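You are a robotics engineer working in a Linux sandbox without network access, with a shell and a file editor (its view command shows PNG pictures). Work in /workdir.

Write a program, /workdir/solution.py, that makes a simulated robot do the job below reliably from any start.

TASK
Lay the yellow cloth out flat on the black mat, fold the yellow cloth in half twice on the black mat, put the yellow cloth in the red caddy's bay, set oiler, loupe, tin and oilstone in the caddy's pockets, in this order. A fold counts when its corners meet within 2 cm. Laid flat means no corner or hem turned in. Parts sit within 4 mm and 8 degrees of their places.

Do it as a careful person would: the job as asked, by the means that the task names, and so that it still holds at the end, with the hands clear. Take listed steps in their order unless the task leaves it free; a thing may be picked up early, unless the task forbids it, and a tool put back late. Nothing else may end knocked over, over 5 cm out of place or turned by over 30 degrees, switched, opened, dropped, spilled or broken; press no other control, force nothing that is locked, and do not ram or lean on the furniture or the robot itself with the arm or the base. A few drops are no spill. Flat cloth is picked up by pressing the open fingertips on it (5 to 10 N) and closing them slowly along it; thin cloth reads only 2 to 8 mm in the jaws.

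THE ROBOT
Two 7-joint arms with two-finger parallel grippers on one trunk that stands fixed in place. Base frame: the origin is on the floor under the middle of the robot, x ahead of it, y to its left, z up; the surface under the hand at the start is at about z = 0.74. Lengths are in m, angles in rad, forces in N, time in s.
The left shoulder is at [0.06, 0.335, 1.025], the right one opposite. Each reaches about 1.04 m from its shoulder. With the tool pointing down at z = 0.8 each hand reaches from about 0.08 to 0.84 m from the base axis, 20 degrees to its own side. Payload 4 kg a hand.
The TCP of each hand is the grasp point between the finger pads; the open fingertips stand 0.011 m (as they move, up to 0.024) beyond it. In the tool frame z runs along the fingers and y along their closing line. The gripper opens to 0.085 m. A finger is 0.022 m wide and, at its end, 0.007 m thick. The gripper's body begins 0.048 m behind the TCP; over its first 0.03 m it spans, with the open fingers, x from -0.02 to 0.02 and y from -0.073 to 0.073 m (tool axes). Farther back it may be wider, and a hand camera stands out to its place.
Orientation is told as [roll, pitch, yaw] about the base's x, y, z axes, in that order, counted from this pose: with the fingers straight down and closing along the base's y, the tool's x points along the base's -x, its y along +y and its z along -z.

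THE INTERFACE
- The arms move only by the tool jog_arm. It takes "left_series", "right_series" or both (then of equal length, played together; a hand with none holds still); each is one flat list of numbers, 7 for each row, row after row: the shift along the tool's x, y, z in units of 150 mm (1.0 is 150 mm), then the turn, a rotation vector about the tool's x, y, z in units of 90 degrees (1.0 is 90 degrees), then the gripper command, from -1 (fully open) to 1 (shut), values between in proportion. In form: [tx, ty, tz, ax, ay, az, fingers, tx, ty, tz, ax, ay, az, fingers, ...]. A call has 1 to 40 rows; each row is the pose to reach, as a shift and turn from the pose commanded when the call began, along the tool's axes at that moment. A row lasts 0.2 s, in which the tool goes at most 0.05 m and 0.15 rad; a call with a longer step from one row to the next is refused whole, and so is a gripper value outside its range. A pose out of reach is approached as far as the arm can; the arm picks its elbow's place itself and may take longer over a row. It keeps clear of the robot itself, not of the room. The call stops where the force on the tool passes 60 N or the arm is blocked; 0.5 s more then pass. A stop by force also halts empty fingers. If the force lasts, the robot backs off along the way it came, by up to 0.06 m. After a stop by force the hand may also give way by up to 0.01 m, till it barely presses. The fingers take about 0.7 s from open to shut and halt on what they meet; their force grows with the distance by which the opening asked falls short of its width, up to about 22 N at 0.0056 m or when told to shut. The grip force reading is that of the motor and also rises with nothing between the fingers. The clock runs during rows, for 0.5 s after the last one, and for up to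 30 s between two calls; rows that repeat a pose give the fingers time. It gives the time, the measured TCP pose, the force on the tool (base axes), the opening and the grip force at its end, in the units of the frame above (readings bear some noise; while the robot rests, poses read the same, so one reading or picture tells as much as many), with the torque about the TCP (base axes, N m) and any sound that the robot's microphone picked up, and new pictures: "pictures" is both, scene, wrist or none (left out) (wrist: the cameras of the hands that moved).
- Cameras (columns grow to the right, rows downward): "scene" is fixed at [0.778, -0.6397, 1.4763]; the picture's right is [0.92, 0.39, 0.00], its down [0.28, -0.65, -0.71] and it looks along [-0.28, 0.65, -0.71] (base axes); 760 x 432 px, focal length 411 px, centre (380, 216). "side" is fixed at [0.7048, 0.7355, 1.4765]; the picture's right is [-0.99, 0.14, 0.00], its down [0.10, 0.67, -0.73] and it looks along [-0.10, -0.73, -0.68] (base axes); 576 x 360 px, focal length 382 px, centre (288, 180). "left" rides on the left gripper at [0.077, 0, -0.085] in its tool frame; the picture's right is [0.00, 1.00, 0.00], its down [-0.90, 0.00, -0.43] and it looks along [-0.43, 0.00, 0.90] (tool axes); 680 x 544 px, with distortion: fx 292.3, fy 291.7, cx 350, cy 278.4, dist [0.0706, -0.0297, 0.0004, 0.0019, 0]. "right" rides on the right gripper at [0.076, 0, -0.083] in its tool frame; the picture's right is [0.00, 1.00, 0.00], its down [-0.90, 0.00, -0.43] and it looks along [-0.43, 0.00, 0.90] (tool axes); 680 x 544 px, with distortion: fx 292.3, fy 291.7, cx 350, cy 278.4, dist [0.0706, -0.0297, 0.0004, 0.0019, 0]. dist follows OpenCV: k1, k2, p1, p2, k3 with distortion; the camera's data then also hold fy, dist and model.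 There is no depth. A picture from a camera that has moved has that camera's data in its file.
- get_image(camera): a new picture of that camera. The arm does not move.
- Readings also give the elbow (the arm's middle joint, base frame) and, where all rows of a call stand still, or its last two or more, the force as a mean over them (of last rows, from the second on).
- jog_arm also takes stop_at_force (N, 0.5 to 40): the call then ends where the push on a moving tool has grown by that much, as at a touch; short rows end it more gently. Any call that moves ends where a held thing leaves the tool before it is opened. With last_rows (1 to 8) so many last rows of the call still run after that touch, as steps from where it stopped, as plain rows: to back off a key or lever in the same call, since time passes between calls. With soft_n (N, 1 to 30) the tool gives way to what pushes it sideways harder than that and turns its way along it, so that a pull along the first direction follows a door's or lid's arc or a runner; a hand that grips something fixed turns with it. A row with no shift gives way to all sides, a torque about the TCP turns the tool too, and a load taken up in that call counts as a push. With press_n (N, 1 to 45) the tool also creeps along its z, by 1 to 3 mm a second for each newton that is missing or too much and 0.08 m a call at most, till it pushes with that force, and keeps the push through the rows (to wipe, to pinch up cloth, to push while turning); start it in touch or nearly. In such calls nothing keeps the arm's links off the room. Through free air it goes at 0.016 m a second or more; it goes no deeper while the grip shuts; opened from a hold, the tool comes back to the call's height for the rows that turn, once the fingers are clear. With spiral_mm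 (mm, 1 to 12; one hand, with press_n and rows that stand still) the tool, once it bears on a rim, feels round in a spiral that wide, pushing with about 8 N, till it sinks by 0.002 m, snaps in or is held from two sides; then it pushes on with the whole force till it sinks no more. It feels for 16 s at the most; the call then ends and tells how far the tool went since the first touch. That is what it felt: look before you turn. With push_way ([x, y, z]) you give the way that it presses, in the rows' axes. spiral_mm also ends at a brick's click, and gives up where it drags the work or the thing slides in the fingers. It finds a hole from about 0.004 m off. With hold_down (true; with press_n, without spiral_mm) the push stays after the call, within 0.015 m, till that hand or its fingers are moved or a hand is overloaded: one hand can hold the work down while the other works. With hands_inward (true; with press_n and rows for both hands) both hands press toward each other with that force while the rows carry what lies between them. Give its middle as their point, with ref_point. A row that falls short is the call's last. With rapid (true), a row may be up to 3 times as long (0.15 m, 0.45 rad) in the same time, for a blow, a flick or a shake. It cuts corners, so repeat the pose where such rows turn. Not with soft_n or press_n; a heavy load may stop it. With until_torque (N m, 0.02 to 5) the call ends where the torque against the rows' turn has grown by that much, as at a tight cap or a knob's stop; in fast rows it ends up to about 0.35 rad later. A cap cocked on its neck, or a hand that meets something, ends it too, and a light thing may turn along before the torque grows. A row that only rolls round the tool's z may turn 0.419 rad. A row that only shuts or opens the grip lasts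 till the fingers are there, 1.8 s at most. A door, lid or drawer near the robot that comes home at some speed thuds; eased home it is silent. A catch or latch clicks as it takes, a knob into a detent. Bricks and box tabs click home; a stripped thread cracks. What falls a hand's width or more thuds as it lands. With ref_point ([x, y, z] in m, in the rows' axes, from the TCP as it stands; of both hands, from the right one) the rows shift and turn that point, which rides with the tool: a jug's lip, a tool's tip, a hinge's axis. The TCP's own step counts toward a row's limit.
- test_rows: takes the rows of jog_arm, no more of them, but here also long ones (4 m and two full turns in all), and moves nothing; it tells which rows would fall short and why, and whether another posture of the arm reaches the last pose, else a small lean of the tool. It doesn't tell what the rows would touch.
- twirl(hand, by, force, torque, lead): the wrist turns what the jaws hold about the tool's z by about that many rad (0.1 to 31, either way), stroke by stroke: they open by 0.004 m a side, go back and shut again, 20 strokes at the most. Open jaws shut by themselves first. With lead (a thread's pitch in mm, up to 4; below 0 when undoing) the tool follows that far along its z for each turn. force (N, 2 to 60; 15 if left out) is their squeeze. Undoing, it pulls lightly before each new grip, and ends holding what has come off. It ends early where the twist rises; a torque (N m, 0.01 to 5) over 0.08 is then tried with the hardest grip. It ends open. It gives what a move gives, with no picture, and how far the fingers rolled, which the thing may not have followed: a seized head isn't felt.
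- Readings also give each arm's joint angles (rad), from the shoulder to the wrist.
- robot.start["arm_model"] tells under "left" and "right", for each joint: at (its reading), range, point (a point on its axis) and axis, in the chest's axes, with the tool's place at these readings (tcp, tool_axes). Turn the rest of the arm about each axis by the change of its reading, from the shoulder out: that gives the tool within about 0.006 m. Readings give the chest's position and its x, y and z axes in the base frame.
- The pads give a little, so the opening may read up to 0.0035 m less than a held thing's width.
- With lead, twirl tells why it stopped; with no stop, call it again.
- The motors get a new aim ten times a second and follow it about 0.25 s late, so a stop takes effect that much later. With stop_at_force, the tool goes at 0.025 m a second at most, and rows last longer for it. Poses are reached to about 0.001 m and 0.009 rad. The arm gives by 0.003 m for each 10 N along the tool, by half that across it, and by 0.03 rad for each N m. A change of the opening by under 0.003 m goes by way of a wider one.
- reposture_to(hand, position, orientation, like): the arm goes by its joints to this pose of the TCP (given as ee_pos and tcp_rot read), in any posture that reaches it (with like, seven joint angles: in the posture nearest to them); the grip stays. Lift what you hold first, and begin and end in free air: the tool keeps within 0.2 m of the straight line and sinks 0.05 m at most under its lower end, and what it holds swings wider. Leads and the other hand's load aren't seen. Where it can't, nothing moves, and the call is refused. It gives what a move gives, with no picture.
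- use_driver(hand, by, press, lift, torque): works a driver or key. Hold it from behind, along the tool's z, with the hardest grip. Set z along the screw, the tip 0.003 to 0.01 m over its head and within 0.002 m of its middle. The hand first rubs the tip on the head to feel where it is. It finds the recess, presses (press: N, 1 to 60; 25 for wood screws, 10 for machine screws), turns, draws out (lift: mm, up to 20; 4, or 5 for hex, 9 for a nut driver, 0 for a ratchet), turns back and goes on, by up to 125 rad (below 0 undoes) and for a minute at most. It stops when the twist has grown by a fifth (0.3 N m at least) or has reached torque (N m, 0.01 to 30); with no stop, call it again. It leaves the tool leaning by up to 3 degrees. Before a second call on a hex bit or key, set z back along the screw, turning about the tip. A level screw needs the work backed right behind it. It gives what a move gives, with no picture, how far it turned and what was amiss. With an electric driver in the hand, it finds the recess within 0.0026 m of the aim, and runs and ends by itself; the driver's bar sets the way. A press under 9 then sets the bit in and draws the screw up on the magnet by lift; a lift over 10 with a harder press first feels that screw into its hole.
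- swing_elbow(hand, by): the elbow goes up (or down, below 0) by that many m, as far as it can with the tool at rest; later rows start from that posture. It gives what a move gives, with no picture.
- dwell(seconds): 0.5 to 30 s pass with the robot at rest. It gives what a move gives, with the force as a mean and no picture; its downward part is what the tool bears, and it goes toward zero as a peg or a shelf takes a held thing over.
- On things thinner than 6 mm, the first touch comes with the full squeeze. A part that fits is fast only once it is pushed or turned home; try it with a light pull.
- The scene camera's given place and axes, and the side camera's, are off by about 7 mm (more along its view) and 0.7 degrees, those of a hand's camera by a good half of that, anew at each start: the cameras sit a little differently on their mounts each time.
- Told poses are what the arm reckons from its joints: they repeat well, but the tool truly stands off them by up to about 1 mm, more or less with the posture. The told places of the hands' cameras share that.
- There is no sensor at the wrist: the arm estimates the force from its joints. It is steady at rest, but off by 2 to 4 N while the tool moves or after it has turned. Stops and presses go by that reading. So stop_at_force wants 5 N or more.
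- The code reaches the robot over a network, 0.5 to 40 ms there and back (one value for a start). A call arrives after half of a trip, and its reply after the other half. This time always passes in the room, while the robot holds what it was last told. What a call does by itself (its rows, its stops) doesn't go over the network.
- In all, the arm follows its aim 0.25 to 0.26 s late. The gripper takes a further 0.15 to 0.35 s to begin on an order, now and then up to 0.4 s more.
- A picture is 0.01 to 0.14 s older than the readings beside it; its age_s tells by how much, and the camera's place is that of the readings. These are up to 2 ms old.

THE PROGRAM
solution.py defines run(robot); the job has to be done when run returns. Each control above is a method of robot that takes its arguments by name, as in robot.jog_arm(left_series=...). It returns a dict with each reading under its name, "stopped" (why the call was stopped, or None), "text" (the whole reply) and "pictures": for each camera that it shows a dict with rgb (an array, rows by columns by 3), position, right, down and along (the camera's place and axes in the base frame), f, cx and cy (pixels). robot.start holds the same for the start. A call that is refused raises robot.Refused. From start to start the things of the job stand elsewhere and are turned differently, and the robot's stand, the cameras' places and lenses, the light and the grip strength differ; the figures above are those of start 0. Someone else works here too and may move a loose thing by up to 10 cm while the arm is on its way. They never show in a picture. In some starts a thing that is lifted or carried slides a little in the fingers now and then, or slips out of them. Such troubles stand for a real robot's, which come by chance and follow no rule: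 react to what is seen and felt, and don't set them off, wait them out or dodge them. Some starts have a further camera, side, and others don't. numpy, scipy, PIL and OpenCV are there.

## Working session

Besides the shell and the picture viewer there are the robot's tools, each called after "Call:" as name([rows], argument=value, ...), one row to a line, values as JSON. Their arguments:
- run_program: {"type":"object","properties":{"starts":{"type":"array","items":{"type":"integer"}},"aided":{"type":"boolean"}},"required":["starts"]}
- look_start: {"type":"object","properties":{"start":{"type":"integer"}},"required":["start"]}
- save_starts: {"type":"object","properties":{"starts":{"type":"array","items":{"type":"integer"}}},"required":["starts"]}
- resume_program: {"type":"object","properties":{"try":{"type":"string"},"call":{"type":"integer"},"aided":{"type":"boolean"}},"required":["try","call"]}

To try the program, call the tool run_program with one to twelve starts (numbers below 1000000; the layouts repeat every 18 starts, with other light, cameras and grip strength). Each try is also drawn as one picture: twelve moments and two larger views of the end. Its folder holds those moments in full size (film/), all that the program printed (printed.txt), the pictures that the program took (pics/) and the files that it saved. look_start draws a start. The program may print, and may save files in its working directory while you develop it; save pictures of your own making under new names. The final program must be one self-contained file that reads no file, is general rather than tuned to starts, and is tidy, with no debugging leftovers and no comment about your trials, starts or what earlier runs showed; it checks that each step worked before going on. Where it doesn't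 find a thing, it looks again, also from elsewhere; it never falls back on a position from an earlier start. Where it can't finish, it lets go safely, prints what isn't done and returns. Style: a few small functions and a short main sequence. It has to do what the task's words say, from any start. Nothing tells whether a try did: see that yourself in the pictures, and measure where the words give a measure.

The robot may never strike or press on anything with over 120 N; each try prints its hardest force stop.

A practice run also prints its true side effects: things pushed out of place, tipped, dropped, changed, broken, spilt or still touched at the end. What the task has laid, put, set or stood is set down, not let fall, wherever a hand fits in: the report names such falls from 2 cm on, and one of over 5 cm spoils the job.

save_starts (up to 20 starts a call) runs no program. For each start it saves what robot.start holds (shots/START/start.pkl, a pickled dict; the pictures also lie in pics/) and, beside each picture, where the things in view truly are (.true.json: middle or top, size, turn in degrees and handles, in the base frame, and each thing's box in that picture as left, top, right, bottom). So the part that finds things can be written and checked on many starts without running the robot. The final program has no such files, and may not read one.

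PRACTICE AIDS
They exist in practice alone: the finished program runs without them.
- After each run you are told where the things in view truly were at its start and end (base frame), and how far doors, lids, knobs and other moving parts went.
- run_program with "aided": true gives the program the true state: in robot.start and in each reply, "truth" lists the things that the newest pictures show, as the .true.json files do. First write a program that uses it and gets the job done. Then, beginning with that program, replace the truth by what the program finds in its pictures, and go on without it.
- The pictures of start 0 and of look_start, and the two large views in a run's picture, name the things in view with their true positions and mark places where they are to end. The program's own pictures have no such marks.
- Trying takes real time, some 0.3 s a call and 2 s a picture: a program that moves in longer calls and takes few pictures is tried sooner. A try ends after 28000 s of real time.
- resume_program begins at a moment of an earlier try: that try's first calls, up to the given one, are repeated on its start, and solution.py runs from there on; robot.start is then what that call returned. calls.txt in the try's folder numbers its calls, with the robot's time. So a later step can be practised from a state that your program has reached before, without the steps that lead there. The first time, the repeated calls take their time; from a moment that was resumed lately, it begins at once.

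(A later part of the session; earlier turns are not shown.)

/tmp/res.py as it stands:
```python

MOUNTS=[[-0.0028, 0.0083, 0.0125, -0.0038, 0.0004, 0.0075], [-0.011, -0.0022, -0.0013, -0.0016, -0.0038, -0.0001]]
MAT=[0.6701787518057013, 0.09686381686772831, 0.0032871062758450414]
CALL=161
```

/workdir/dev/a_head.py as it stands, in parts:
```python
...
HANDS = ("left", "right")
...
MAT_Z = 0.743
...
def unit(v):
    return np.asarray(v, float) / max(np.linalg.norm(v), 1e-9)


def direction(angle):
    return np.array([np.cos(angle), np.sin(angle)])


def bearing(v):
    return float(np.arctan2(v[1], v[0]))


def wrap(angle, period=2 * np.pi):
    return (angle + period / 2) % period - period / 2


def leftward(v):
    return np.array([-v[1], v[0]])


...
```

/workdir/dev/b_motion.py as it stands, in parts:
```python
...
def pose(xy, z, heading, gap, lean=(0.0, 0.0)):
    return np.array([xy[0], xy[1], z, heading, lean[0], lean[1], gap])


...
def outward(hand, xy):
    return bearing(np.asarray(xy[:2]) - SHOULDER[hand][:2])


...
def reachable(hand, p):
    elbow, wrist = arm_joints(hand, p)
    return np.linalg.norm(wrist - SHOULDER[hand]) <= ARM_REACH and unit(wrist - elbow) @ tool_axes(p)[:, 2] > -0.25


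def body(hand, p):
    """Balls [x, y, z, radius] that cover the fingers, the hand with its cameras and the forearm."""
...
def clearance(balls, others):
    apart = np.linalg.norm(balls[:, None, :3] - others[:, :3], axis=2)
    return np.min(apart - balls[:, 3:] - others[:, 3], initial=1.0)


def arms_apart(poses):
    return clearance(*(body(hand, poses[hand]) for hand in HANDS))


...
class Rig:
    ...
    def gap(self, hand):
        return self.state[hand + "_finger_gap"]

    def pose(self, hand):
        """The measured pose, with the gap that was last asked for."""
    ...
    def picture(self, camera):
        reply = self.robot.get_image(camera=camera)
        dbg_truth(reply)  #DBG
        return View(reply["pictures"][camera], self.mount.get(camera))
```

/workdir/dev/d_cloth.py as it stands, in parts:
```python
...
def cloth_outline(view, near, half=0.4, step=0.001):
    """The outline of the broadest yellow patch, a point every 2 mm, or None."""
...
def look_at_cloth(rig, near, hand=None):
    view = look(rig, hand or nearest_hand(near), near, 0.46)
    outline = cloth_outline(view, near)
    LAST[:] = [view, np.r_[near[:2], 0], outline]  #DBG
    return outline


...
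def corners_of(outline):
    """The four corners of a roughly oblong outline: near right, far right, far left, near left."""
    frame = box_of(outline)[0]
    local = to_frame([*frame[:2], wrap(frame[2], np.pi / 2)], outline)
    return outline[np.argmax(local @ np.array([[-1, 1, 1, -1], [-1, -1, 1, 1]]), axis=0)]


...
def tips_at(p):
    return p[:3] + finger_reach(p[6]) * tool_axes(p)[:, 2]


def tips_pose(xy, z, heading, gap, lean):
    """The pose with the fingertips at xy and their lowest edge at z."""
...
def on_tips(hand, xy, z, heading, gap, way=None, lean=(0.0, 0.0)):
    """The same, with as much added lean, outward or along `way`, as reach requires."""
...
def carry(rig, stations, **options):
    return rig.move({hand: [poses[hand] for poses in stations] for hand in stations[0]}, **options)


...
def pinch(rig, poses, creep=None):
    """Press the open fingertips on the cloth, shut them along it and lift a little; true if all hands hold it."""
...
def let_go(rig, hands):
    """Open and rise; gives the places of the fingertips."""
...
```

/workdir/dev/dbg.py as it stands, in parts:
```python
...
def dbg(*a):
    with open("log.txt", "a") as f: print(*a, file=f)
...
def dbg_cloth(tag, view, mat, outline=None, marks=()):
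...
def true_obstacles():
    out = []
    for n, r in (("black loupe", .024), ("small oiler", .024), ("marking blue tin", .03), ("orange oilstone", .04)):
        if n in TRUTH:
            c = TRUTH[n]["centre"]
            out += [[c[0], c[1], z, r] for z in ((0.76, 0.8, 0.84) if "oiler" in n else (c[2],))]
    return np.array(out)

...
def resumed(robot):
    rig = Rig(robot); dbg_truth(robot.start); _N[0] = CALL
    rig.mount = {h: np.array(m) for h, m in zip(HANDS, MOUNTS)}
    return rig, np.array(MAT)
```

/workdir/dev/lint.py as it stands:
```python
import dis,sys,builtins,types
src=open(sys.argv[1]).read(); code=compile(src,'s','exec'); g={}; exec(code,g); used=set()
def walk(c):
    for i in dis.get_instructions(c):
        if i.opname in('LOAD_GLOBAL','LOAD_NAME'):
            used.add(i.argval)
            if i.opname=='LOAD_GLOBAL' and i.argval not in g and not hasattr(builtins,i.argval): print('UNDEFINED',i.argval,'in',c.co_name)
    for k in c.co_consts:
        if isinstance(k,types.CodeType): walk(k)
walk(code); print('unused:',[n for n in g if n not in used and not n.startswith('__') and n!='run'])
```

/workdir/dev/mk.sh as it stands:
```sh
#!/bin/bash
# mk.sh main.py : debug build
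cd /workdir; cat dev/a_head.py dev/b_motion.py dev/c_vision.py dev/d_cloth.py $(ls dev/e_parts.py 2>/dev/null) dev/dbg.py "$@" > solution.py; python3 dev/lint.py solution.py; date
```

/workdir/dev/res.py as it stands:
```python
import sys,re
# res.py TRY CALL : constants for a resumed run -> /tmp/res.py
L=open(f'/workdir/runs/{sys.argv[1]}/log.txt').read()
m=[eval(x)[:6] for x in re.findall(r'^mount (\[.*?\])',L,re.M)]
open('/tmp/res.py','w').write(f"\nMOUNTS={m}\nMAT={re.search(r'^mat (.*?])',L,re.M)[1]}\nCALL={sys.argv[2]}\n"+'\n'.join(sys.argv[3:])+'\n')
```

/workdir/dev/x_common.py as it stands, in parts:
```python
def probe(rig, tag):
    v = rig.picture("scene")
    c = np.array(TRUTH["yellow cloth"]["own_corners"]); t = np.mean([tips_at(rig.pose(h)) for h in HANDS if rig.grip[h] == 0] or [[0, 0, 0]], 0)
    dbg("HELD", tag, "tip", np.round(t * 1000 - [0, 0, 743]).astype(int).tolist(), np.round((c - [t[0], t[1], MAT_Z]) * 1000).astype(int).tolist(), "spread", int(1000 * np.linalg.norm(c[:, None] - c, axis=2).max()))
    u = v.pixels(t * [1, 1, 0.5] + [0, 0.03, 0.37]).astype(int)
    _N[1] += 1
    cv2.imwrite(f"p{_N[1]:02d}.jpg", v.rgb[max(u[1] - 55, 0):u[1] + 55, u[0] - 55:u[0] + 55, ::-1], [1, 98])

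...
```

```bash
cd /workdir && cat dev/d_cloth.py
```

```text
# ---------------------------------------------------------------- seeing the cloth

def resampled(outline, step=0.002):
    closed = ndimage.gaussian_filter1d(outline, 1.5, axis=0, mode="wrap")
    closed = np.vstack([closed, closed[:1]])
    run = np.concatenate([[0], np.cumsum(np.linalg.norm(np.diff(closed, axis=0), axis=1))])
    ticks = np.arange(0, run[-1], step)
    return np.stack([np.interp(ticks, run, closed[:, k]) for k in (0, 1)], 1)


def cloth_outline(view, near, half=0.4, step=0.001):
    """The outline of the broadest yellow patch, a point every 2 mm, or None."""
    plan = Plan(near, half, MAT_Z + 0.002, step)
    mask = np.uint8(view.sample(plan.points, hue_mask(view.rgb, 33, 68, 0.4, 45)) > 0.5)
    broad = cv2.distanceTransform(mask, cv2.DIST_L2, 3) * step
    if broad.max() < 0.016:
        return None
    labels = cv2.connectedComponents(mask)[1]
    return resampled(plan.outlines(labels == labels.flat[broad.argmax()])[0])


def look_at_cloth(rig, near, hand=None):
    view = look(rig, hand or nearest_hand(near), near, 0.46)
    outline = cloth_outline(view, near)
    LAST[:] = [view, np.r_[near[:2], 0], outline]  #DBG
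    return outline


def openness(outline):
    return area(outline) / HEMS.prod()


def depth_in(outline, point):
    return cv2.pointPolygonTest(np.float32(outline), tuple(map(float, point)), True)


def on_mat(mat, outline, margin=0.004):
    return np.abs(to_frame(mat, outline)).max() < MAT_SIDE / 2 - margin


def corners_of(outline):
    """The four corners of a roughly oblong outline: near right, far right, far left, near left."""
    frame = box_of(outline)[0]
    local = to_frame([*frame[:2], wrap(frame[2], np.pi / 2)], outline)
    return outline[np.argmax(local @ np.array([[-1, 1, 1, -1], [-1, -1, 1, 1]]), axis=0)]


def misshape(outline, shapes):
    """By how much the outline's sides, corner to corner, differ from the nearest of these oblongs."""
    corners = corners_of(outline)
    sides = np.linalg.norm(corners - np.roll(corners, -1, 0), axis=1) + 0.004
    return min(np.abs(sides - np.tile(shape, 2)[::way]).max() for shape in shapes for way in (1, -1))


def lies_flat(mat, outline):
    dbg("FLAT?", round(openness(outline), 3), round(misshape(outline, [HEMS]), 4), on_mat(mat, outline))  #DBG
    return on_mat(mat, outline) and openness(outline) > 0.96 and misshape(outline, [HEMS]) < 0.009


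class Tip:
    """A point of the cloth's outline, with the outline's inner angle there and the way inward."""

    def __init__(self, outline, index, arm=14):
        self.outline, self.index = outline, index % len(outline)
        self.point = outline[self.index]
        start = bearing(outline[(index + arm) % len(outline)] - self.point)
        self.angle = (bearing(outline[self.index - arm] - self.point) - start) % (2 * np.pi)
        self.inward = start + self.angle / 2

    def spot(self, heading, gap):
        """The nearest place at which both open fingertips are on the cloth."""
        finger = leftward(direction(heading)) * (gap / 2 + 0.002)
        for depth, swerve in itertools.product(np.arange(0.016, 0.038, 0.002), (0, -0.2, 0.2, -0.4, 0.4)):
            spot = self.point + depth * direction(self.inward + swerve)
            if min(depth_in(self.outline, spot + side * finger) for side in (-1, 1)) > 0.003:
                return spot
        return self.point + 0.02 * direction(self.inward)


def tips_of(outline, widest=2.5):
    tips = [Tip(outline, index) for index in range(len(outline))]
    least = ndimage.minimum_filter1d([tip.angle for tip in tips], 21, mode="wrap")
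    return [tip for tip, angle in zip(tips, least) if tip.angle == angle < widest]


def hem_doubt(first, second):
    """How little the outline from one tip on to the next looks like a whole hem with two clean corners."""
    run = np.roll(first.outline, -first.index, 0)[:(second.index - first.index) % len(first.outline)]
    chord = second.point - first.point
    bulge = np.abs((run - first.point) @ leftward(unit(chord))).max()
    length = np.linalg.norm(chord) + 0.004
    misfit = max(HEMS[0] - length, 0) / 0.02 + max(length - HEMS[1], 0) / 0.006
    skew = sum(max((tip.angle - 1.65) / 0.3, (1.45 - tip.angle) / 0.6, 0) ** 2 for tip in (first, second))
    return misfit ** 2 + (bulge / 0.014) ** 2 + skew


def pairs_to_try(outline, held):
    """Pairs of tips to lift the cloth by, best first: likely hems, then tips that lie far apart."""
    ranked = []
    for first, second in itertools.permutations(tips_of(outline), 2):
        length = np.linalg.norm(first.point - second.point)
        again = all(any(np.linalg.norm(tip.point - xy) < 0.06 for xy in held) for tip in (first, second))
        doubt = hem_doubt(first, second) + again * (20 if openness(outline) < 0.65 else 3) + 8 * (len(held) == 1)
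        if doubt < (9 if openness(outline) < 0.75 else 20):
            ranked.append((doubt - 20, True, (first, second)))
        if first.angle < second.angle and length > 0.19:
            cost = 20 - 30 * length + 20 * again + max(first.angle, 1.6) + max(second.angle, 1.6)
            if length < 0.35:
                ranked.append((cost, False, (first, second)))
            elif second.angle > 1.15:
                # Held on its diagonal, the cloth would fold with one free corner hiding the other.
                beside = [Tip(outline, second.index + step) for step in (-38, 38)]
                ranked += [(cost + abs(tip.angle - np.pi), False, (first, tip)) for tip in beside]
    return sorted(ranked, key=lambda entry: entry[0])


# ---------------------------------------------------------------- handling the cloth

# The cloth is lifted to `hang` plus `over`, turned by `turn`, and drawn down over `run` along `way` to `end`.
Lay = namedtuple("Lay", "end way run hang turn over", defaults=[0.0])


def finger_reach(gap):
    """How far the fingertips stand beyond the TCP."""
    return 0.025 - 2.4 * max(gap - 0.012, 0) ** 2


def tips_at(p):
    return p[:3] + finger_reach(p[6]) * tool_axes(p)[:, 2]


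def tips_pose(xy, z, heading, gap, lean):
    """The pose with the fingertips at xy and their lowest edge at z."""
    p = pose(xy, z, heading, gap, lean)
    axes = tool_axes(p)
    p[:3] -= finger_reach(gap) * axes[:, 2]
    p[2] += np.abs(axes[2, :2]) @ [0.011, 0.007 + gap / 2]
    return p


def on_tips(hand, xy, z, heading, gap, way=None, lean=(0.0, 0.0)):
    """The same, with as much added lean, outward or along `way`, as reach requires."""
    way = direction(outward(hand, xy)) if way is None else way
    for more in np.arange(0, 1.5, 0.02):
        p = tips_pose(xy, z, heading, gap, lean + more * way)
        if reachable(hand, p):
            break
    return p


def level_pinch(hand, xy, heading, gap, turn=0.0):
    """A pose with both fingertips level on the cloth, the wrist free to turn on by `turn`."""
    out = outward(hand, xy)
    twist = wrap(heading - out, np.pi)
    way = direction(out + twist)
    p = on_tips(hand, xy, MAT_Z, out + wrap(twist + turn / 2, np.pi) - turn / 2, gap, way)
    return on_tips(hand, xy + way * min(0.04 * np.linalg.norm(p[4:6]), 0.008), MAT_Z, p[3], gap, way)


def tip_pinch(hand, tip, gap, turn=0.0):
    """A pose to pinch across a tip, turned off that as little as reach allows."""
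    out = outward(hand, tip.point)
    for heading in out + wrap(tip.inward - out, np.pi) * np.linspace(1, 0, 11):
        p = level_pinch(hand, tip.spot(heading, gap), heading, gap, turn)
        if np.linalg.norm(p[4:6]) < 0.55:
            break
    return p


def feasible(stations, obstacles):
    """Whether the hands can take each of these sets of poses, clear of each other and of the things about."""
    for poses in stations:
        for hand, p in poses.items():
            too_flat = p[2] < MAT_Z + 0.06 and np.linalg.norm(p[4:6]) > MAX_LEAN
            if too_flat or not reachable(hand, p) or clearance(body(hand, p), obstacles) < 0.003:
                return False
        if len(poses) == 2 and arms_apart(poses) < 0.008:
            return False
    return True


def carry(rig, stations, **options):
    return rig.move({hand: [poses[hand] for poses in stations] for hand in stations[0]}, **options)


def raised(poses, dz, gap=None):
    return {hand: changed(p, dz=dz, gap=gap) if dz < 0.04 else leaned(hand, changed(p, dz=dz, gap=gap))
            for hand, p in poses.items()}


def middle_of(poses):
    return np.mean([tips_at(p)[:2] for p in poses.values()], axis=0)


def moved(poses, place, turn, height):
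    """The poses shifted and turned as one, so that the middle of their fingertips is at this place."""
    return {hand: on_tips(hand, from_frame([*place, turn], tips_at(p)[:2] - middle_of(poses)),
                          MAT_Z + height, p[3] + turn, p[6]) for hand, p in poses.items()}


def lay_stations(poses, lay):
    """The way up until the cloth hangs free, and the slanting way down that draws it out."""
    start, top = lay.end - lay.run * lay.way, lay.hang + lay.over
    up = [moved(poses, middle_of(poses), 0, part * top) for part in (0.5, 1)]
    up += [moved(poses, start + part * (middle_of(poses) - start), (1 - part) * lay.turn, top) for part in (0.5, 0)]
    down = [moved(poses, start + part * lay.run * lay.way, lay.turn, height * lay.hang + 0.003)
            for part, height in ((0, 1), (0.33, 0.76), (0.9, 0.1), (1, 0))]
    return up, down


def can_lay(poses, lay, obstacles):
    return feasible([poses, raised(poses, 0.12)], obstacles) and feasible(sum(lay_stations(poses, lay), []), obstacles)


def holding(rig, hands):
    return [hand for hand in hands if 0.0005 < rig.gap(hand) < 0.016]


def touch_down(rig, poses):
    """Bring the open fingertips down to the cloth; false if they meet something under it."""
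    rig.travel({**{other(hand): aside(other(hand), p) for hand, p in poses.items()}, **raised(poses, 0.12)})
    carry(rig, [raised(poses, 0.055)], speed=0.12)
    return carry(rig, [raised(poses, dz) for dz in (0.03, 0.006)], stop_at_force=10)


def shut_along(rig, creep, force=9):
    """Press the fingertips down and shut them slowly, each hand going along with the cloth that it gathers."""
    rows, count = {}, int(max(map(rig.gap, creep)) / 0.0035) + 2
    for hand, way in creep.items():
        gap = rig.gap(hand)
        rows[hand] = [changed(rig.pose(hand), finger_reach(step) - finger_reach(gap), (gap - step) / 2 * way, step)
                      for step in np.pad(np.linspace(gap, 0, count), 2, "edge")]
    return rig.play(rows, press_n=force)


def rise(rig, hands, *heights, gap=None, **options):
    return carry(rig, [raised({hand: rig.pose(hand) for hand in hands}, dz, gap) for dz in heights], **options)


def pinch(rig, poses, creep=None):
    """Press the open fingertips on the cloth, shut them along it and lift a little; true if all hands hold it."""
    if touch_down(rig, poses):
        any(shut_along(rig, creep or dict.fromkeys(poses, np.zeros(2))) for _ in range(4))
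        if len(holding(rig, poses)) == len(poses):
            rise(rig, poses, 0.022, gap=0, speed=0.04)
            if len(holding(rig, poses)) == len(poses):
                return True
    dbg("PINCH FAILED")  #DBG
    let_go(rig, poses)
    return False


def let_go(rig, hands):
    """Open and rise; gives the places of the fingertips."""
    poses = {hand: rig.pose(hand) for hand in hands}
    gap = max([PINCH_GAP] + [rig.gap(hand) + 0.008 for hand in hands if rig.grip[hand] == 0])
    carry(rig, [raised(poses, 0, gap)])
    carry(rig, [raised(poses, dz, gap) for dz in (0.015, 0.035, 0.12)])
    return [tips_at(p)[:2] for p in poses.values()]


def lay_out(rig, mat, hands, lay):
    """Lay the held cloth down and let go; a hand that is left holding it alone trails it over the mat."""
    up, down = lay_stations({hand: rig.pose(hand) for hand in hands}, lay)
    speed = 0.04 + 0.45 * lay.hang
    if not (carry(rig, up, speed=speed, hold=3) and carry(rig, down, speed=speed)):
        dbg("SLIP", rig.state["stopped"])  #DBG
        left = holding(rig, hands)
        if len(hands) == 2 and len(left) == 1:
            rig.go(other(left[0]), aside(other(left[0]), mat))
            return lay_out(rig, mat, left, trail(mat, left[0], rig.pose(left[0])))
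    return let_go(rig, hands)


# ---------------------------------------------------------------- spreading

def side_of(mat):
    """1 if the mat lies to the left, else -1."""
    return 1 if nearest_hand(mat) == "left" else -1


def trail(mat, hand, p):
    """A one-handed lay along the mat's diagonal."""
    way = direction(mat[2] + side_of(mat) * np.pi / 4)
    way, run = (way, 0.44) if hand == nearest_hand(mat) else (-way, 0.25)
    end = mat[:2] + 0.18 * way
    return Lay(end, way, run, 0.39, outward(hand, end) - p[3], 0.12)


def plan_drape(mat, tips, is_hem, gap, obstacles):
    """Pinch poses at two tips and the lay that is to follow, or None if the hands cannot do it."""
    plans = []
    for left, right in (tips, tips[::-1]):
        line = left.point - right.point
        if is_hem:
            body_beyond = (left.outline.mean(0) - right.point) @ leftward(line) < 0
            way, run = direction(mat[2]) * (-1 if body_beyond else 1), 0.335
            end = from_frame(mat, [-0.165 if body_beyond else 0.14, -0.025 * side_of(mat)])
        else:
            way, run = direction(mat[2] - side_of(mat) * np.pi / 4), 0.29
            end = mat[:2] + 0.04 * way
        across = bearing(leftward(way)) % np.pi
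        poses = {hand: tip_pinch(hand, tip, gap, wrap(across - bearing(line))) for hand, tip in zip(HANDS, (left, right))}
        lay = Lay(end, way, run, 0.305, wrap(across - bearing(tips_at(poses["left"]) - tips_at(poses["right"]))))
        if abs(lay.turn) < 2.2 and can_lay(poses, lay, obstacles):
            plans.append((max(np.linalg.norm(p[4:6]) for p in poses.values()) + 0.1 * abs(lay.turn), poses, lay))
    return min(plans, key=lambda plan: plan[0])[1:] if plans else None


def spread_hands(rig, by):
    line = unit(rig.pose("left")[:2] - rig.pose("right")[:2])
    return {hand: leaned(hand, changed(rig.pose(hand), shift=side * by / 2 * line)) for hand, side in zip(HANDS, (1, -1))}


def pull_taut(rig, most, obstacles):
    """Move the hands apart until the cloth between them pulls, then ease off."""
    for part in (1, 0.6, 0.2):
        if feasible([spread_hands(rig, part * most)], obstacles):
            carry(rig, [spread_hands(rig, part * most)], speed=0.01, stop_at_force=5)
            break
    carry(rig, [spread_hands(rig, -0.004)])
    dbg("TAUT", most, np.linalg.norm(rig.pose("left")[:2] - rig.pose("right")[:2]))  #DBG


def drape(rig, mat, outline, held, gap, obstacles):
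    """Let the cloth hang between both hands and lay it out; gives where they let go, None without a fit pair of tips."""
    for cost, is_hem, tips in pairs_to_try(outline, held)[:10]:
        plan = plan_drape(mat, tips, is_hem, gap, obstacles)
        dbg("PAIR", round(cost, 2), is_hem, [(np.round(t.point, 3).tolist(), round(t.angle, 2)) for t in tips], plan is not None)  #DBG
        if plan:
            dbg_cloth(f"{'hem' if is_hem else 'far'} {cost:.1f}", *LAST, [tips_at(p) for p in plan[0].values()])  #DBG
            if not pinch(rig, plan[0]):
                return []
            length = np.linalg.norm(tips[0].point - tips[1].point)
            pull_taut(rig, np.clip((0.3 if is_hem else 0.39) - length, 0.005, 0.08), obstacles)
            return lay_out(rig, mat, HANDS, plan[1]) if len(holding(rig, HANDS)) == 2 else let_go(rig, HANDS)
    return None


def shake_out(rig, mat, outline, held, gap, obstacles, skip=0):
    """Let the cloth hang from one hand by an outlying tip and trail it over the mat."""
    away = np.mean(held or outline, axis=0)
    plans = []
    for hand in (nearest_hand(mat), other(nearest_hand(mat))):
        for tip in sorted(tips_of(outline, np.pi), key=lambda tip: 0.04 * tip.angle - np.linalg.norm(tip.point - away)):
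            poses = {hand: tip_pinch(hand, tip, gap)}
            if feasible([poses], obstacles + [0, 0, 0, 0.008]):
                plans.append((hand, poses))
    if not plans:
        raise Failure("no hand can get at the cloth")
    hand, poses = plans[skip % len(plans)]
    dbg_cloth("one", *LAST, [tips_at(poses[hand])])  #DBG
    return lay_out(rig, mat, [hand], trail(mat, hand, poses[hand])) if pinch(rig, poses) else []


def smooth(rig, mat, outline, way, obstacles):
    """Draw the cloth over the mat by its near (-1) or far (1) corners, which pulls the wrinkles out."""
    corners = corners_of(outline)
    leading = corners[[3, 0] if way < 0 else [2, 1]]
    spots = [corner + 0.036 * unit(corners.mean(0) - corner) for corner in leading]
    poses = {hand: on_tips(hand, spot, MAT_Z, outward(hand, spot), 0.02) for hand, spot in zip(HANDS, spots)}
    turn = wrap(mat[2] + np.pi / 2 - bearing(leading[0] - leading[1]))
    dbg_cloth(f"drag {way}", *LAST, spots)  #DBG
    for reach in ((-0.158, -0.145, -0.13) if way < 0 else (0.14, 0.12, 0.1)):
        ends = moved(poses, from_frame(mat, [reach, -0.025 * side_of(mat)]), turn, 0.0)
        if feasible([poses, ends], obstacles):
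            if touch_down(rig, poses):
                carry(rig, [raised(poses, -0.0005)], speed=0.02, hold=1)
                halfway = moved(poses, (middle_of(poses) + middle_of(ends)) / 2, turn / 2, 0.0)
                carry(rig, [raised(halfway, -0.0005), raised(ends, -0.0005)], speed=0.05)
            carry(rig, [raised({hand: rig.pose(hand) for hand in HANDS}, dz) for dz in (0.02, 0.12)])
            return


def spread(rig, mat, near):
    """Work the cloth until it lies flat on the near part of the mat; gives its outline."""
    held, drags, misses, stalls = [], 0, 0, 0
    for _ in range(14):
        outline = look_at_cloth(rig, near)
        obstacles = true_obstacles()
        nearer_half = to_frame(mat, box_of(outline)[0][:2])[0] < -0.015
        if lies_flat(mat, outline) and nearer_half:
            return outline
        square_on = abs(wrap(box_of(outline)[0][2] - mat[2], np.pi / 2)) < 0.3
        if openness(outline) > 0.84 and square_on and drags < (2 if nearer_half else 3):
            smooth(rig, mat, outline, 1 if nearer_half else -1, obstacles)
            held, drags = [], drags + 1
            continue
        gap = PINCH_GAP + 0.007 * (misses % 3)
        stalls = stalls + 1 if len(held) == 2 and openness(outline) < 0.58 and not misses else stalls * (len(held) == 2)
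        ends = drape(rig, mat, outline, held, gap, obstacles) if on_mat(mat, outline.mean(0)) and stalls < 3 else None
        if ends is None:
            ends = shake_out(rig, mat, outline, held, gap, obstacles, misses)
        held, drags, misses = ends or held, 0, 0 if ends else misses + 1
        near = mat if ends else near
    raise Failure("the cloth could not be laid flat")


# ---------------------------------------------------------------- folding

def fold_once(rig, mat, outline, obstacles):
    """Pinch the middles of the side hems, so that the halves hang together, and lay them down."""
    corners = corners_of(outline)
    middles = corners[2:].mean(0), corners[:2].mean(0)
    line = unit(middles[0] - middles[1])
    poses = {}
    for hand, middle, side in zip(HANDS, middles, (1, -1)):
        spot = middle - side * (0.016 - depth_in(outline, middle)) * line
        poses[hand] = level_pinch(hand, spot, bearing(line), 0.055)
    lay = Lay(from_frame(mat, [0.0, -0.025 * side_of(mat)]), direction(mat[2]), 0.19, 0.145,
              wrap(mat[2] + np.pi / 2 - bearing(line)))
    dbg_cloth(f"fold1 {can_lay(poses, lay, obstacles)}", *LAST, [tips_at(p) for p in poses.values()])  #DBG
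    return can_lay(poses, lay, obstacles) and pinch(rig, poses) and lay_out(rig, mat, HANDS, lay)


def fold_again(rig, mat, outline, obstacles):
    """Pinch the strip across its middle, so that its ends hang together, and lay it down."""
    corners, hand = corners_of(outline), nearest_hand(mat)
    across = bearing(corners[2:].mean(0) - corners[:2].mean(0)) - np.pi / 2
    poses = {hand: level_pinch(hand, corners.mean(0), across, 0.07)}
    lay = Lay(from_frame(mat, [-0.06, 0.03]), leftward(direction(mat[2])), 0.2, 0.16, wrap(mat[2] - across))
    dbg_cloth(f"fold2 {misshape(outline, [HEMS * [0.5, 1], HEMS * [1, 0.5]]):.3f}", *LAST, [tips_at(p) for p in poses.values()])  #DBG
    return can_lay(poses, lay, obstacles) and pinch(rig, poses) and lay_out(rig, mat, [hand], lay)


def stow(rig, mat, outline, bay, obstacles):
    """Take the folded cloth by its four corners together and lay it in the bay."""
    corners = corners_of(outline)
    inward = bearing(corners[2] - corners[0])
    way = -direction(bay[2] + np.pi / 4)
    poses = {"right": level_pinch("right", corners[0] + 0.034 * direction(inward), inward, 0.04)}
    lay = Lay(bay[:2] + 0.072 * way, way, 0.22, 0.195, wrap(bearing(-way) - inward), 0.03)
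    dbg_cloth(f"stow {misshape(outline, [HEMS / 2]):.3f}", *LAST, [tips_at(p) for p in poses.values()])  #DBG
    return can_lay(poses, lay, obstacles) and pinch(rig, poses) and lay_out(rig, mat, ["right"], lay)
```

```bash
cd /workdir && cat dev/x_common.py dev/e13.py dev/e7.py; cat /tmp/p2.txt; ls dev/e*.py
```

```text
def probe(rig, tag):
    v = rig.picture("scene")
    c = np.array(TRUTH["yellow cloth"]["own_corners"]); t = np.mean([tips_at(rig.pose(h)) for h in HANDS if rig.grip[h] == 0] or [[0, 0, 0]], 0)
    dbg("HELD", tag, "tip", np.round(t * 1000 - [0, 0, 743]).astype(int).tolist(), np.round((c - [t[0], t[1], MAT_Z]) * 1000).astype(int).tolist(), "spread", int(1000 * np.linalg.norm(c[:, None] - c, axis=2).max()))
    u = v.pixels(t * [1, 1, 0.5] + [0, 0.03, 0.37]).astype(int)
    _N[1] += 1
    cv2.imwrite(f"p{_N[1]:02d}.jpg", v.rgb[max(u[1] - 55, 0):u[1] + 55, u[0] - 55:u[0] + 55, ::-1], [1, 98])

def path(rig, poses, way, PATH, side=0):
    for seg in PATH:
        rig.move({hand: [on_tips(hand, tips_at(p)[:2] + x * way + (s[0] if s else 0) * leftward(way), MAT_Z + h, p[3], 0, lean=lean * way) for x, h, lean, *s in seg] for hand, p in poses.items()}, speed=0.1)
        probe(rig, str(seg[-1]))
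    let_go(rig, list(poses))


def path2(rig, poses, way, PATH):
    for seg in PATH:
        st = [{hand: on_tips(hand, tips_at(p)[:2] + x * way, MAT_Z + h, p[3], 0, way * np.sign(way @ direction(outward(hand, p))), lean=p[4:6] + lean * way) for hand, p in poses.items()} for x, h, lean in seg]
        dbg("HELD apart", [round(arms_apart(s), 3) for s in st], [np.round(p[4:6], 2).tolist() for p in st[-1].values()])
        carry(rig, st, speed=0.1)
        probe(rig, str(seg[-1]))
    let_go(rig, list(poses))

def first(rig, mat):
    o = look_at_cloth(rig, mat); c = corners_of(o)
    middles = c[2:].mean(0), c[:2].mean(0)
    line = unit(middles[0] - middles[1]); way = -leftward(line)
    poses = {hand: level_pinch(hand, middle - side * (0.012 - depth_in(o, middle)) * line + BIAS1 * way, bearing(line), 0.04) for hand, middle, side in zip(HANDS, middles, (1, -1))}
    assert pinch(rig, poses)
    path(rig, poses, way, [[(0.06, 0.13, 0.2), (0.085, 0.14, 0.3, 0.04), (0.07, 0.135, 0.3, 0.04), (-0.04, 0.097, 0.4, 0.04), (-0.135, 0.014, 0.4, 0.04)]])

def second(rig, mat):
    o = look_at_cloth(rig, mat); c = corners_of(o)
    way = unit(c[2:].mean(0) - c[:2].mean(0)); across = -leftward(way)
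    O = c[[0, 3]].mean(0); O = O - depth_in(o, O) * across + BIAS2 * way
    N = c[[1, 2]].mean(0); N = N + depth_in(o, N) * across + BIAS2 * way
    poses = {"left": tips_pose(N - INN * across, MAT_Z, bearing(across), GAP2, -LN * across),
             "right": tips_pose(O + INO * across, MAT_Z, bearing(across), GAP2, LO * across)}
    dbg("HELD feasible", arms_apart(poses), [reachable(h, p) for h, p in poses.items()])
    dbg_cloth("half", *LAST, [tips_at(p) for p in poses.values()])
    if PULL:
        p = {"right": tips_pose(O + 0.06 * across, MAT_Z, bearing(across), GAP2, 0.3 * across)}
        touch_down(rig, p)
        q = rig.pose("right")
        rig.play({"right": [changed(q, shift=-PULL * t * across) for t in (0, 0, 0, 0, 0.25, 0.5, 0.75, 1, 1)]}, press_n=5)
        rise(rig, ["right"], 0.02, 0.12); probe(rig, "pulled")
    assert pinch(rig, poses); probe(rig, "pinched")
    path2(rig, poses, way, PATH2)

def third(rig, mat):
    o = look_at_cloth(rig, mat, "right"); c = corners_of(o)
    way = unit(c[2:].mean(0) - c[:2].mean(0)); m = c[:2].mean(0); m = m - depth_in(o, m) * way
    poses = {"right": level_pinch("right", m + IN3 * way, bearing(way) - TURN3, GAP3)}
    dbg_cloth("quarter", *LAST, [tips_at(poses["right"])])
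    assert pinch(rig, poses, {"right": way * CREEP3})
    bay = np.array(TRUTH["red caddy's bay"]["top"][:2]); way = np.array([0, 1.0]); d = bay - tips_at(poses["right"])[:2]
    path(rig, poses, way, [[(float(d[1] + x), h, l, float(-d[0])) for x, h, l in seg] for seg in PATH3])
    look_at_cloth(rig, bay, "right"); dbg_cloth("end", *LAST)

@guarded
def run(robot):
    rig, mat = resumed(robot)
    for step in STEPS: globals()[step](rig, mat)

def run(robot):
    rig = Rig(robot); dbg_truth(robot.start); _N[0] = 0
    mat = calibrate(rig, find_mat(rig))
    dbg("mat", mat.tolist(), TRUTH["black mat"])
    look(rig, "right", mat[:2] + [-0.15, -0.36], 0.5)
    heap = np.array(TRUTH["yellow cloth"]["centre"][:2])
    o = spread(rig, mat, heap)
    fold_once(rig, mat, o, true_obstacles())
    fold_again(rig, mat, look_at_cloth(rig, mat), true_obstacles())
    bay = np.r_[TRUTH["red caddy's bay"]["top"][:2], 0]
    stow(rig, mat, look_at_cloth(rig, mat), bay, true_obstacles())
    look_at_cloth(rig, bay, "right"); dbg_cloth("end", *LAST)
    look(rig, "right", mat[:2] + [-0.25, -0.36], 0.42)
    look(rig, "right", bay[:2] + [-0.1, 0], 0.26)
STEPS=['first','second','third']
BIAS1=0.007; BIAS2=0.004; INN=0.008; INO=0.015; GAP2=0.042; LN=0.17; LO=0.7
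PATH2=[]
for l in (0,0.2):
    PATH2+=[[(0.06,0.145,l)], [(-0.06,0.104,l),(-0.165,0.012,l)]]
IN3=0.016; TURN3=np.pi/2; GAP3=0.05; CREEP3=1
PATH3=[[(0.13,0.07,0.3)],[(0.02,0.06,0.3)],[(-0.07,0.012,0.3)]]
dev/e1.py
dev/e10.py
dev/e11.py
dev/e12.py
dev/e13.py
dev/e14.py
dev/e2.py
dev/e3.py
dev/e4.py
dev/e5.py
dev/e6.py
dev/e7.py
dev/e8.py
dev/e9.py
dev/ev.py
```

```bash
cd /workdir && cat dev/e14.py; echo ------; cat dev/e12.py; echo -----; cat dev/e11.py; ls runs/025_start1 runs/022_start1; grep -E "^(CLOTH|HELD)" runs/022_start1/log.txt | cut -c1-220; cat dev/mont.py
```

```text
def close_look(rig, N, tag):
    v = look(rig, "left", N, 0.2)
    plan = Plan(N, 0.1, MAT_Z, 0.0004)
    im = v.sample(plan.points).astype(np.uint8)[..., ::-1].transpose(1, 0, 2)[::-1, ::-1]
    _N[1] += 1; cv2.imwrite(f"c{_N[1]:02d}.jpg", im[170:420], [1, 95])
    dbg("HELD", tag, (np.array(TRUTH["yellow cloth"]["own_corners"]) * 1000 - [0, 0, 743]).round().astype(int).tolist())

def drag(rig, poses, shift, force=6):
    touch_down(rig, poses)
    rig.play({h: [changed(rig.pose(h), shift=t * shift) for t in (0, 0, 0, 0, 0, 0, 0.2, 0.4, 0.6, 0.8, 1, 1)] for h in poses}, press_n=force)
    probe(rig, "pressed")
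    rise(rig, poses, 0.02, 0.1)

@guarded
def run(robot):
    rig, mat = resumed(robot)
    o = look_at_cloth(rig, mat); c = corners_of(o)
    way = unit(c[2:].mean(0) - c[:2].mean(0)); across = -leftward(way)
    O = c[[0, 3]].mean(0); N = c[[1, 2]].mean(0)
    close_look(rig, N, "before")
    drag(rig, {"right": tips_pose(O + 0.055 * across, MAT_Z, bearing(across), 0.05, 0 * across)}, -0.012 * across)
    close_look(rig, N, "centre drag")
    drag(rig, {h: tips_pose(O + 0.055 * across + s * 0.09 * way, MAT_Z, bearing(across), 0.05, 0 * across) for h, s in zip(HANDS, (1, -1))}, -0.012 * across)
    close_look(rig, N, "two-hand drag")
    drag(rig, {h: tips_pose(O + 0.1 * across + s * 0.09 * way, MAT_Z, bearing(across), 0.05, 0 * across) for h, s in zip(HANDS, (1, -1))}, 0.01 * across)
    close_look(rig, N, "back")
    o = look_at_cloth(rig, mat); c = corners_of(o)
    for hand, k, s in (("left", 2, 1), ("right", 1, -1)):
        inward = unit(-across - s * way)
        poses = {hand: level_pinch(hand, c[k] + (0.012 if s > 0 else 0.018) * inward, bearing(inward), 0.07)}
        touch_down(rig, poses); any(shut_along(rig, {hand: np.zeros(2)}) for k in range(4))
        rise(rig, poses, 0.035, gap=0); probe(rig, "P3 " + hand)
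        rise(rig, poses, -0.025, gap=0); let_go(rig, poses)
    look_at_cloth(rig, mat); dbg_cloth("end", *LAST)
------

@guarded
def run(robot):
    rig, mat = resumed(robot)
    o = look_at_cloth(rig, mat); c = corners_of(o)
    way = unit(c[2:].mean(0) - c[:2].mean(0)); across = -leftward(way)
    O = c[[0, 3]].mean(0); O = O - depth_in(o, O) * across + BIAS * way
    poses = {"right": level_pinch("right", O + IN1 * across, bearing(across), GAP1)}
    if IN2:
        touch_down(rig, poses)
        any(shut_along(rig, {"right": np.zeros(2)}) for k in range(4))
        probe(rig, "stage1")
        let_go(rig, ["right"]); probe(rig, "released")
        poses = {"right": level_pinch("right", O + IN2 * across, bearing(across), GAP2)}
        touch_down(rig, poses)
        rig.go("right", *[tips_pose(tips_at(poses["right"])[:2], MAT_Z + H2, poses["right"][3], g, poses["right"][4:6]) for g in np.linspace(GAP2, 0, 12)], hold=2)
        dbg("HELD gap", rig.gap("right")); probe(rig, "stage2")
    else:
        assert pinch(rig, poses); probe(rig, "pinched")
    path(rig, poses, way, PATH2)
    o = look_at_cloth(rig, mat, "right"); dbg_cloth("quarter", *LAST)
-----

def lengths(rig):
    rig.picture("scene"); c = np.array(TRUTH["yellow cloth"]["own_corners"])
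    return np.round(1000 * np.array([c[0, 1], c[3, 1], c[1, 1], c[2, 1]])).astype(int)

@guarded
def run(robot):
    rig, mat = resumed(robot)
    o = look_at_cloth(rig, mat); c = corners_of(o)
    way = unit(c[2:].mean(0) - c[:2].mean(0))
    for dy, dx, gap, force in TESTS:
        a = lengths(rig)
        poses = {"right": level_pinch("right", c.mean(0) + dy * way - dx * leftward(way), bearing(way) - np.pi / 2, gap)}
        touch_down(rig, poses)
        n = next(k for k in range(5) if shut_along(rig, {"right": np.zeros(2)}, force))
        b = lengths(rig); g = rig.gap("right")
        p = rig.pose("right")
        rig.play({"right": [changed(p, finger_reach(s) - finger_reach(0), gap=s) for s in np.linspace(0.005, gap, 14)]}, press_n=6)
        let_go(rig, ["right"])
        dbg("HELD", dy, dx, gap, force, "gap", g, "restarts", n, "top/bottom ends moved", (b - a).tolist(), "after", (lengths(rig) - a).tolist())
    look_at_cloth(rig, mat); dbg_cloth("end", *LAST)
runs/022_start1:
calls.txt
d02.jpg
d02.pkl
d08.jpg
d08.pkl
d12.jpg
d12.pkl
film
film.png
log.txt
p01.jpg
p03.jpg
p04.jpg
p05.jpg
p06.jpg
p07.jpg
p09.jpg
p10.jpg
p11.jpg
pics
printed.txt
solution.py

runs/025_start1:
c01.jpg
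c03.jpg
c05.jpg
c07.jpg
calls.txt
d10.jpg
d10.pkl
film
film.png
log.txt
p02.jpg
p04.jpg
p06.jpg
p08.jpg
p09.jpg
pics
printed.txt
solution.py
HELD (-0.135, 0.014, 0.4, 0.04) tip [498, 116, 17] [[100, 151, 1], [131, 134, 10], [118, -161, 1], [117, -141, 4]] spread 312
HELD feasible 0.029954049217604375 [np.True_, np.True_]
CLOTH half [[0.598, 0.267, 0.744], [0.629, 0.25, 0.753], [0.616, -0.045, 0.744], [0.616, -0.025, 0.747]] 0.53 0.759 hems [0.036, 0.295, 0.02, 0.293] {}
HELD pinched tip [566, 115, 19] [[26, 132, 1], [59, 117, 10], [52, -140, 1], [49, -120, 3]] spread 273
HELD apart [np.float64(0.032)] [[-0.17, 0.0], [0.7, -0.02]]
HELD (0.06, 0.145, 0) tip [563, 174, 150] [[29, 15, 26], [49, 31, 21], [48, -8, 12], [33, -7, 36]] spread 43
HELD apart [np.float64(0.032), np.float64(0.031)] [[-0.17, -0.1], [0.7, -0.02]]
HELD (-0.165, 0.012, 0) tip [558, -50, 17] [[38, 123, 5], [59, 123, 11], [39, 119, 1], [41, 77, 1]] spread 50
HELD apart [np.float64(0.031)] [[-0.17, 0.2], [0.7, 0.18]]
HELD (0.06, 0.145, 0.2) tip [562, 174, 151] [[28, 4, 25], [50, 15, 18], [50, -3, 15], [33, -3, 39]] spread 32
HELD apart [np.float64(0.03), np.float64(0.035)] [[-0.17, -0.1], [0.7, 0.18]]
HELD (-0.165, 0.012, 0.2) tip [557, -49, 17] [[42, 123, 5], [61, 123, 9], [44, 119, 1], [42, 78, 1]] spread 49
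CLOTH quarter [[0.598, 0.075, 0.748], [0.618, 0.073, 0.752], [0.601, 0.069, 0.744], [0.598, 0.028, 0.744]] 0.27 0.777 hems [0.02, 0.019, 0.041, 0.047] {}
HELD (-0.06873572545614504, 0.07, 0.3, -0.18416842349660456) tip [731, -130, 73] [[46, 88, 5], [53, 102, 7], [36, 94, 1], [35, 61, 1]] spread 45
HELD (-0.17873572545614505, 0.06, 0.3, -0.18416842349660456) tip [732, -241, 63] [[59, 86, 13], [70, 90, 25], [54, 96, 10], [48, 70, 2]] spread 37
HELD (-0.26873572545614505, 0.012, 0.3, -0.18416842349660456) tip [732, -330, 13] [[58, 112, 8], [69, 126, 12], [53, 124, 4], [48, 97, 2]] spread 37
CLOTH end [[0.79, -0.217, 0.749], [0.801, -0.203, 0.754], [0.785, -0.206, 0.746], [0.78, -0.233, 0.745]] 0.28 0.778 hems [0.018, 0.018, 0.027, 0.019] {}
import sys,cv2,numpy as np,glob
# mont.py out cols width files...
out,cols,w=sys.argv[1],int(sys.argv[2]),int(sys.argv[3])
ims=[]
for f in sys.argv[4:]:
    im=cv2.imread(f)
    if im is None: continue
    s=w/im.shape[1]
    im=cv2.resize(im,(w,int(im.shape[0]*s)),interpolation=cv2.INTER_AREA if s<1 else cv2.INTER_CUBIC)
    lab=f.replace('runs/','').replace('/pics','').replace('.png','').replace('.jpg','').replace('start','s')
    cv2.putText(im,lab,(4,14),0,0.45,(0,255,0),1)
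    ims.append(im)
H=max(i.shape[0] for i in ims)
ims=[np.pad(i,((0,H-i.shape[0]),(0,0),(0,0))) for i in ims]
while len(ims)%cols: ims.append(ims[0]*0)
cv2.imwrite(out,np.vstack([np.hstack(ims[i:i+cols]) for i in range(0,len(ims),cols)]))
```

```bash
cd /workdir && python3 dev/mont.py /tmp/m.png 3 450 runs/022_start1/d0[28].jpg runs/022_start1/d12.jpg runs/025_start1/c01.jpg runs/025_start1/p08.jpg runs/025_start1/d10.jpg; grep HELD runs/025_start1/log.txt | cut -c1-200
```

```text
HELD before [[666, 220, 7], [656, 213, 14], [662, -79, 1], [667, -73, 1]]
HELD pressed tip [0, 0, -743] [[662, 217, 9], [651, 210, 14], [658, -76, 1], [662, -70, 1]] spread 293
HELD centre drag [[660, 217, 9], [648, 210, 15], [658, -76, 1], [661, -70, 1]]
HELD pressed tip [0, 0, -743] [[650, 217, 11], [638, 210, 15], [649, -78, 1], [652, -71, 2]] spread 295
HELD two-hand drag [[648, 218, 10], [637, 211, 15], [646, -78, 1], [650, -72, 1]]
HELD pressed tip [0, 0, -743] [[661, 217, 3], [657, 211, 1], [655, -78, 1], [658, -72, 1]] spread 295
HELD back [[659, 218, 4], [656, 211, 4], [655, -78, 1], [657, -72, 1]]
HELD P3 left tip [651, 209, 27] [[-7, -7, 31], [-8, -7, 43], [3, -287, 2], [12, -273, 1]] spread 283
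HELD P3 right tip [643, -61, 27] [[22, 262, 2], [16, 256, 14], [5, -6, 48], [7, -7, 48]] spread 273
```

View /tmp/m.png

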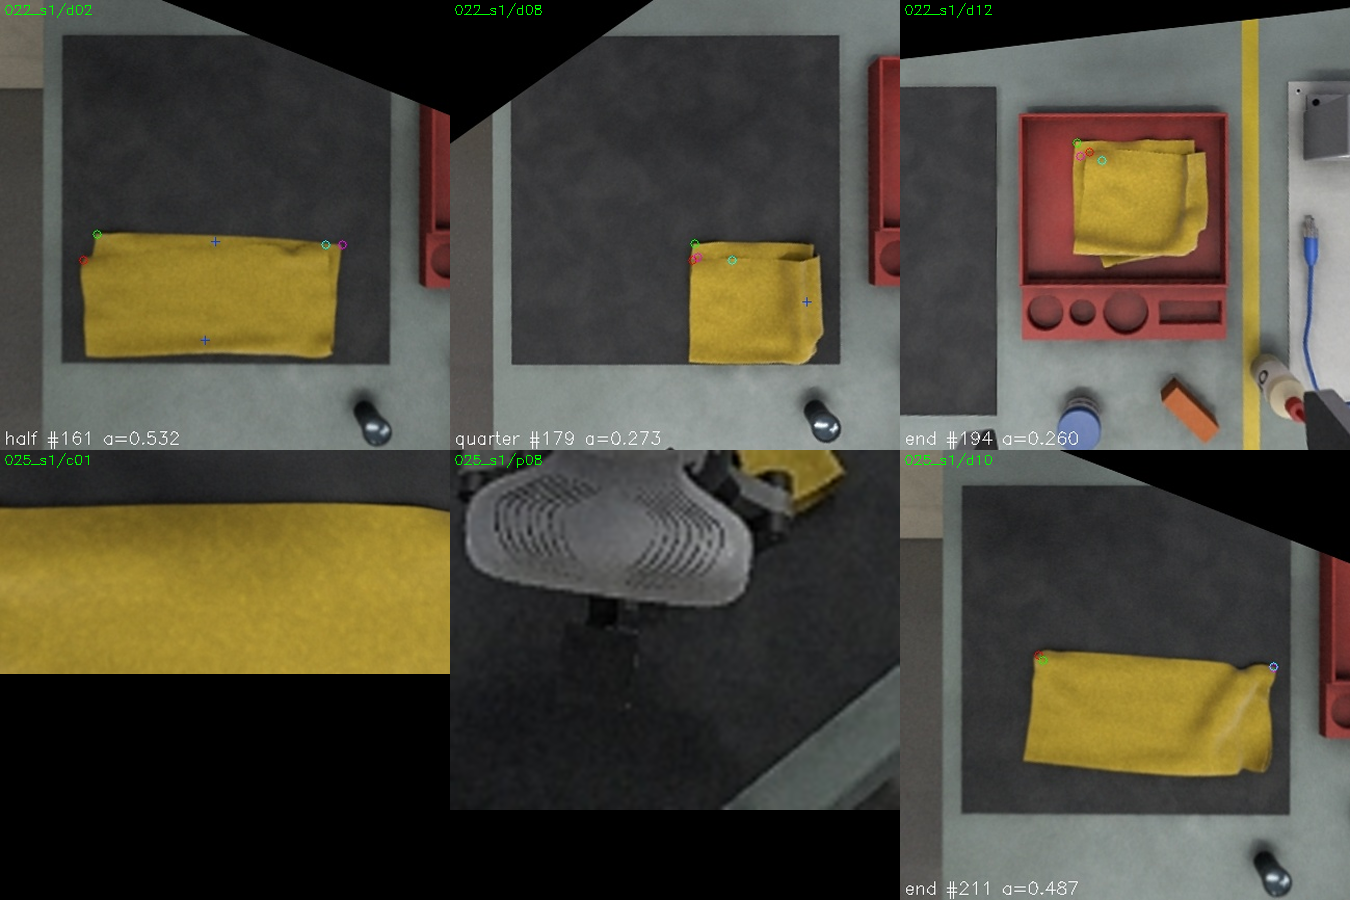

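```bash
cd /workdir && cat > dev/e15.py <<'EOF'

def corner_pinch(hand, corner, inward, lean=0.0, depth=0.013, gap=0.07):
    out = outward(hand, corner)
    heading = out + wrap(bearing(inward) - out, np.pi)
    way = direction(heading)
    p = on_tips(hand, corner + depth * inward, MAT_Z, heading, gap, way, lean * way)
    return on_tips(hand, corner + depth * inward + way * min(0.04 * np.linalg.norm(p[4:6]), 0.008), MAT_Z, heading, gap, way, lean * way)

def second(rig, mat):
    o = look_at_cloth(rig, mat); c = corners_of(o)
    way = unit(c[2:].mean(0) - c[:2].mean(0)); across = -leftward(way)
    for lean in np.arange(0, 0.72, 0.03):
        poses = {"left": corner_pinch("left", c[1], unit(way - across), 0, DK), "right": corner_pinch("right", c[0], unit(way + across), lean, DM)}
        if arms_apart(poses) > 0.008: break
    dbg("HELD feasible", lean, arms_apart(poses), [reachable(h, p) for h, p in poses.items()], [clearance(body(h, p), true_obstacles()) for h, p in poses.items()])
    dbg_cloth("half", *LAST, [tips_at(p) for p in poses.values()])
    assert pinch(rig, poses); probe(rig, "pinched")
    dbg("HELD gaps", rig.gap("left"), rig.gap("right"))
    st = lambda x, h, fix=None: {hand: tips_pose(tips_at(p)[:2] + x * way + (fix[hand] if fix else 0), MAT_Z + h, p[3], 0, p[4:6]) for hand, p in poses.items()}
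    for seg in PATH2:
        carry(rig, [st(*s) for s in seg], speed=0.12); probe(rig, str(seg[-1]))
    v = rig.picture("left"); _N[1] += 1; cv2.imwrite(f"c{_N[1]:02d}.jpg", v.rgb[..., ::-1])
    o = cloth_outline(v, mat)
    o = o[(o - tips_at(rig.pose("left"))[:2]) @ way < -0.07]
    K, M = o[np.argmax(o @ (across - way))], o[np.argmax(o @ (-across - way))]
    dbg_cloth("lower", v, mat, None, [K, M])
    fix = {"left": K - c[1], "right": M - c[0]}
    for seg in PATH3:
        carry(rig, [st(*s, fix) for s in seg], speed=0.08); probe(rig, str(seg[-1]))
    let_go(rig, HANDS)
    look_at_cloth(rig, mat); dbg_cloth("quarter", *LAST); probe(rig, "end")

@guarded
def run(robot):
    rig, mat = resumed(robot)
    for step in STEPS: globals()[step](rig, mat)
EOF
python3 dev/res.py 010_start1 161 "STEPS=['second']; DK=0.013; DM=0.013" "PATH2=[[(0.02,0.1),(0.0,0.24),(-0.06,0.3)],[(-0.02,0.285),(0.06,0.22)],[(0.14,0.14)]]" "PATH3=[[(0.08,0.115),(0.035,0.07)],[(0.01,0.03),(0.0,0.012)]]"; dev/mk.sh /tmp/res.py dev/x_common.py dev/e15.py
```

```text
unused: ['find_mat', 'calibrate', 'spread', 'fold_once', 'fold_again', 'stow', 'path', 'second']
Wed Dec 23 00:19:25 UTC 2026
```

Call:
resume_program(try="018_start1", call=161, aided=true)

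```text
start 1: the program ran to its end; ended at 432 s after 15 calls; force stops 0; side effects: wiper is still touched; picture: runs/026_start1/film.png
truly, at the start (base frame, m): yellow cloth middle [0.387, -0.197, 0.756], its own corners [[0.313, -0.264, 0.741], [0.369, -0.156, 0.741], [0.421, -0.118, 0.762], [0.328, -0.276, 0.744]], 25% lying open; black mat top [0.67, 0.095, 0.743], turned -90.0 degrees; red caddy's bay top [0.732, -0.26, 0.744], turned -90.0 degrees; black loupe middle [0.413, -0.075, 0.76], turned -11.0 degrees; small oiler middle [0.525, -0.432, 0.799], turned 89.0 degrees; marking blue tin middle [0.468, -0.208, 0.756], turned -169.0 degrees; orange oilstone middle [0.483, -0.337, 0.752], turned 46.0 degrees; red caddy middle [0.7, -0.26, 0.755], turned -90.0 degrees; blue plug middle [0.682, -0.483, 0.751], turned -90.0 degrees; blue lead middle [0.562, -0.525, 0.746]; blue plug middle [0.682, -0.567, 0.751], turned -90.0 degrees; yellow plug middle [0.682, -0.633, 0.751], turned -90.0 degrees; yellow lead middle [0.562, -0.675, 0.746]
truly, at the end (base frame, m): yellow cloth middle [0.569, 0.071, 0.808], its own corners [[0.617, 0.054, 0.744], [0.608, 0.038, 0.744], [0.647, 0.079, 0.883], [0.651, 0.076, 0.89]], 19% lying open; black mat top [0.67, 0.095, 0.743], turned -90.0 degrees; red caddy's bay top [0.732, -0.26, 0.744], turned -90.0 degrees; black loupe middle [0.413, -0.075, 0.76], turned -11.0 degrees; small oiler middle [0.525, -0.432, 0.799], turned 89.0 degrees; marking blue tin middle [0.468, -0.208, 0.756], turned -169.0 degrees; orange oilstone middle [0.483, -0.337, 0.752], turned 46.0 degrees; red caddy middle [0.7, -0.26, 0.755], turned -90.0 degrees
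```

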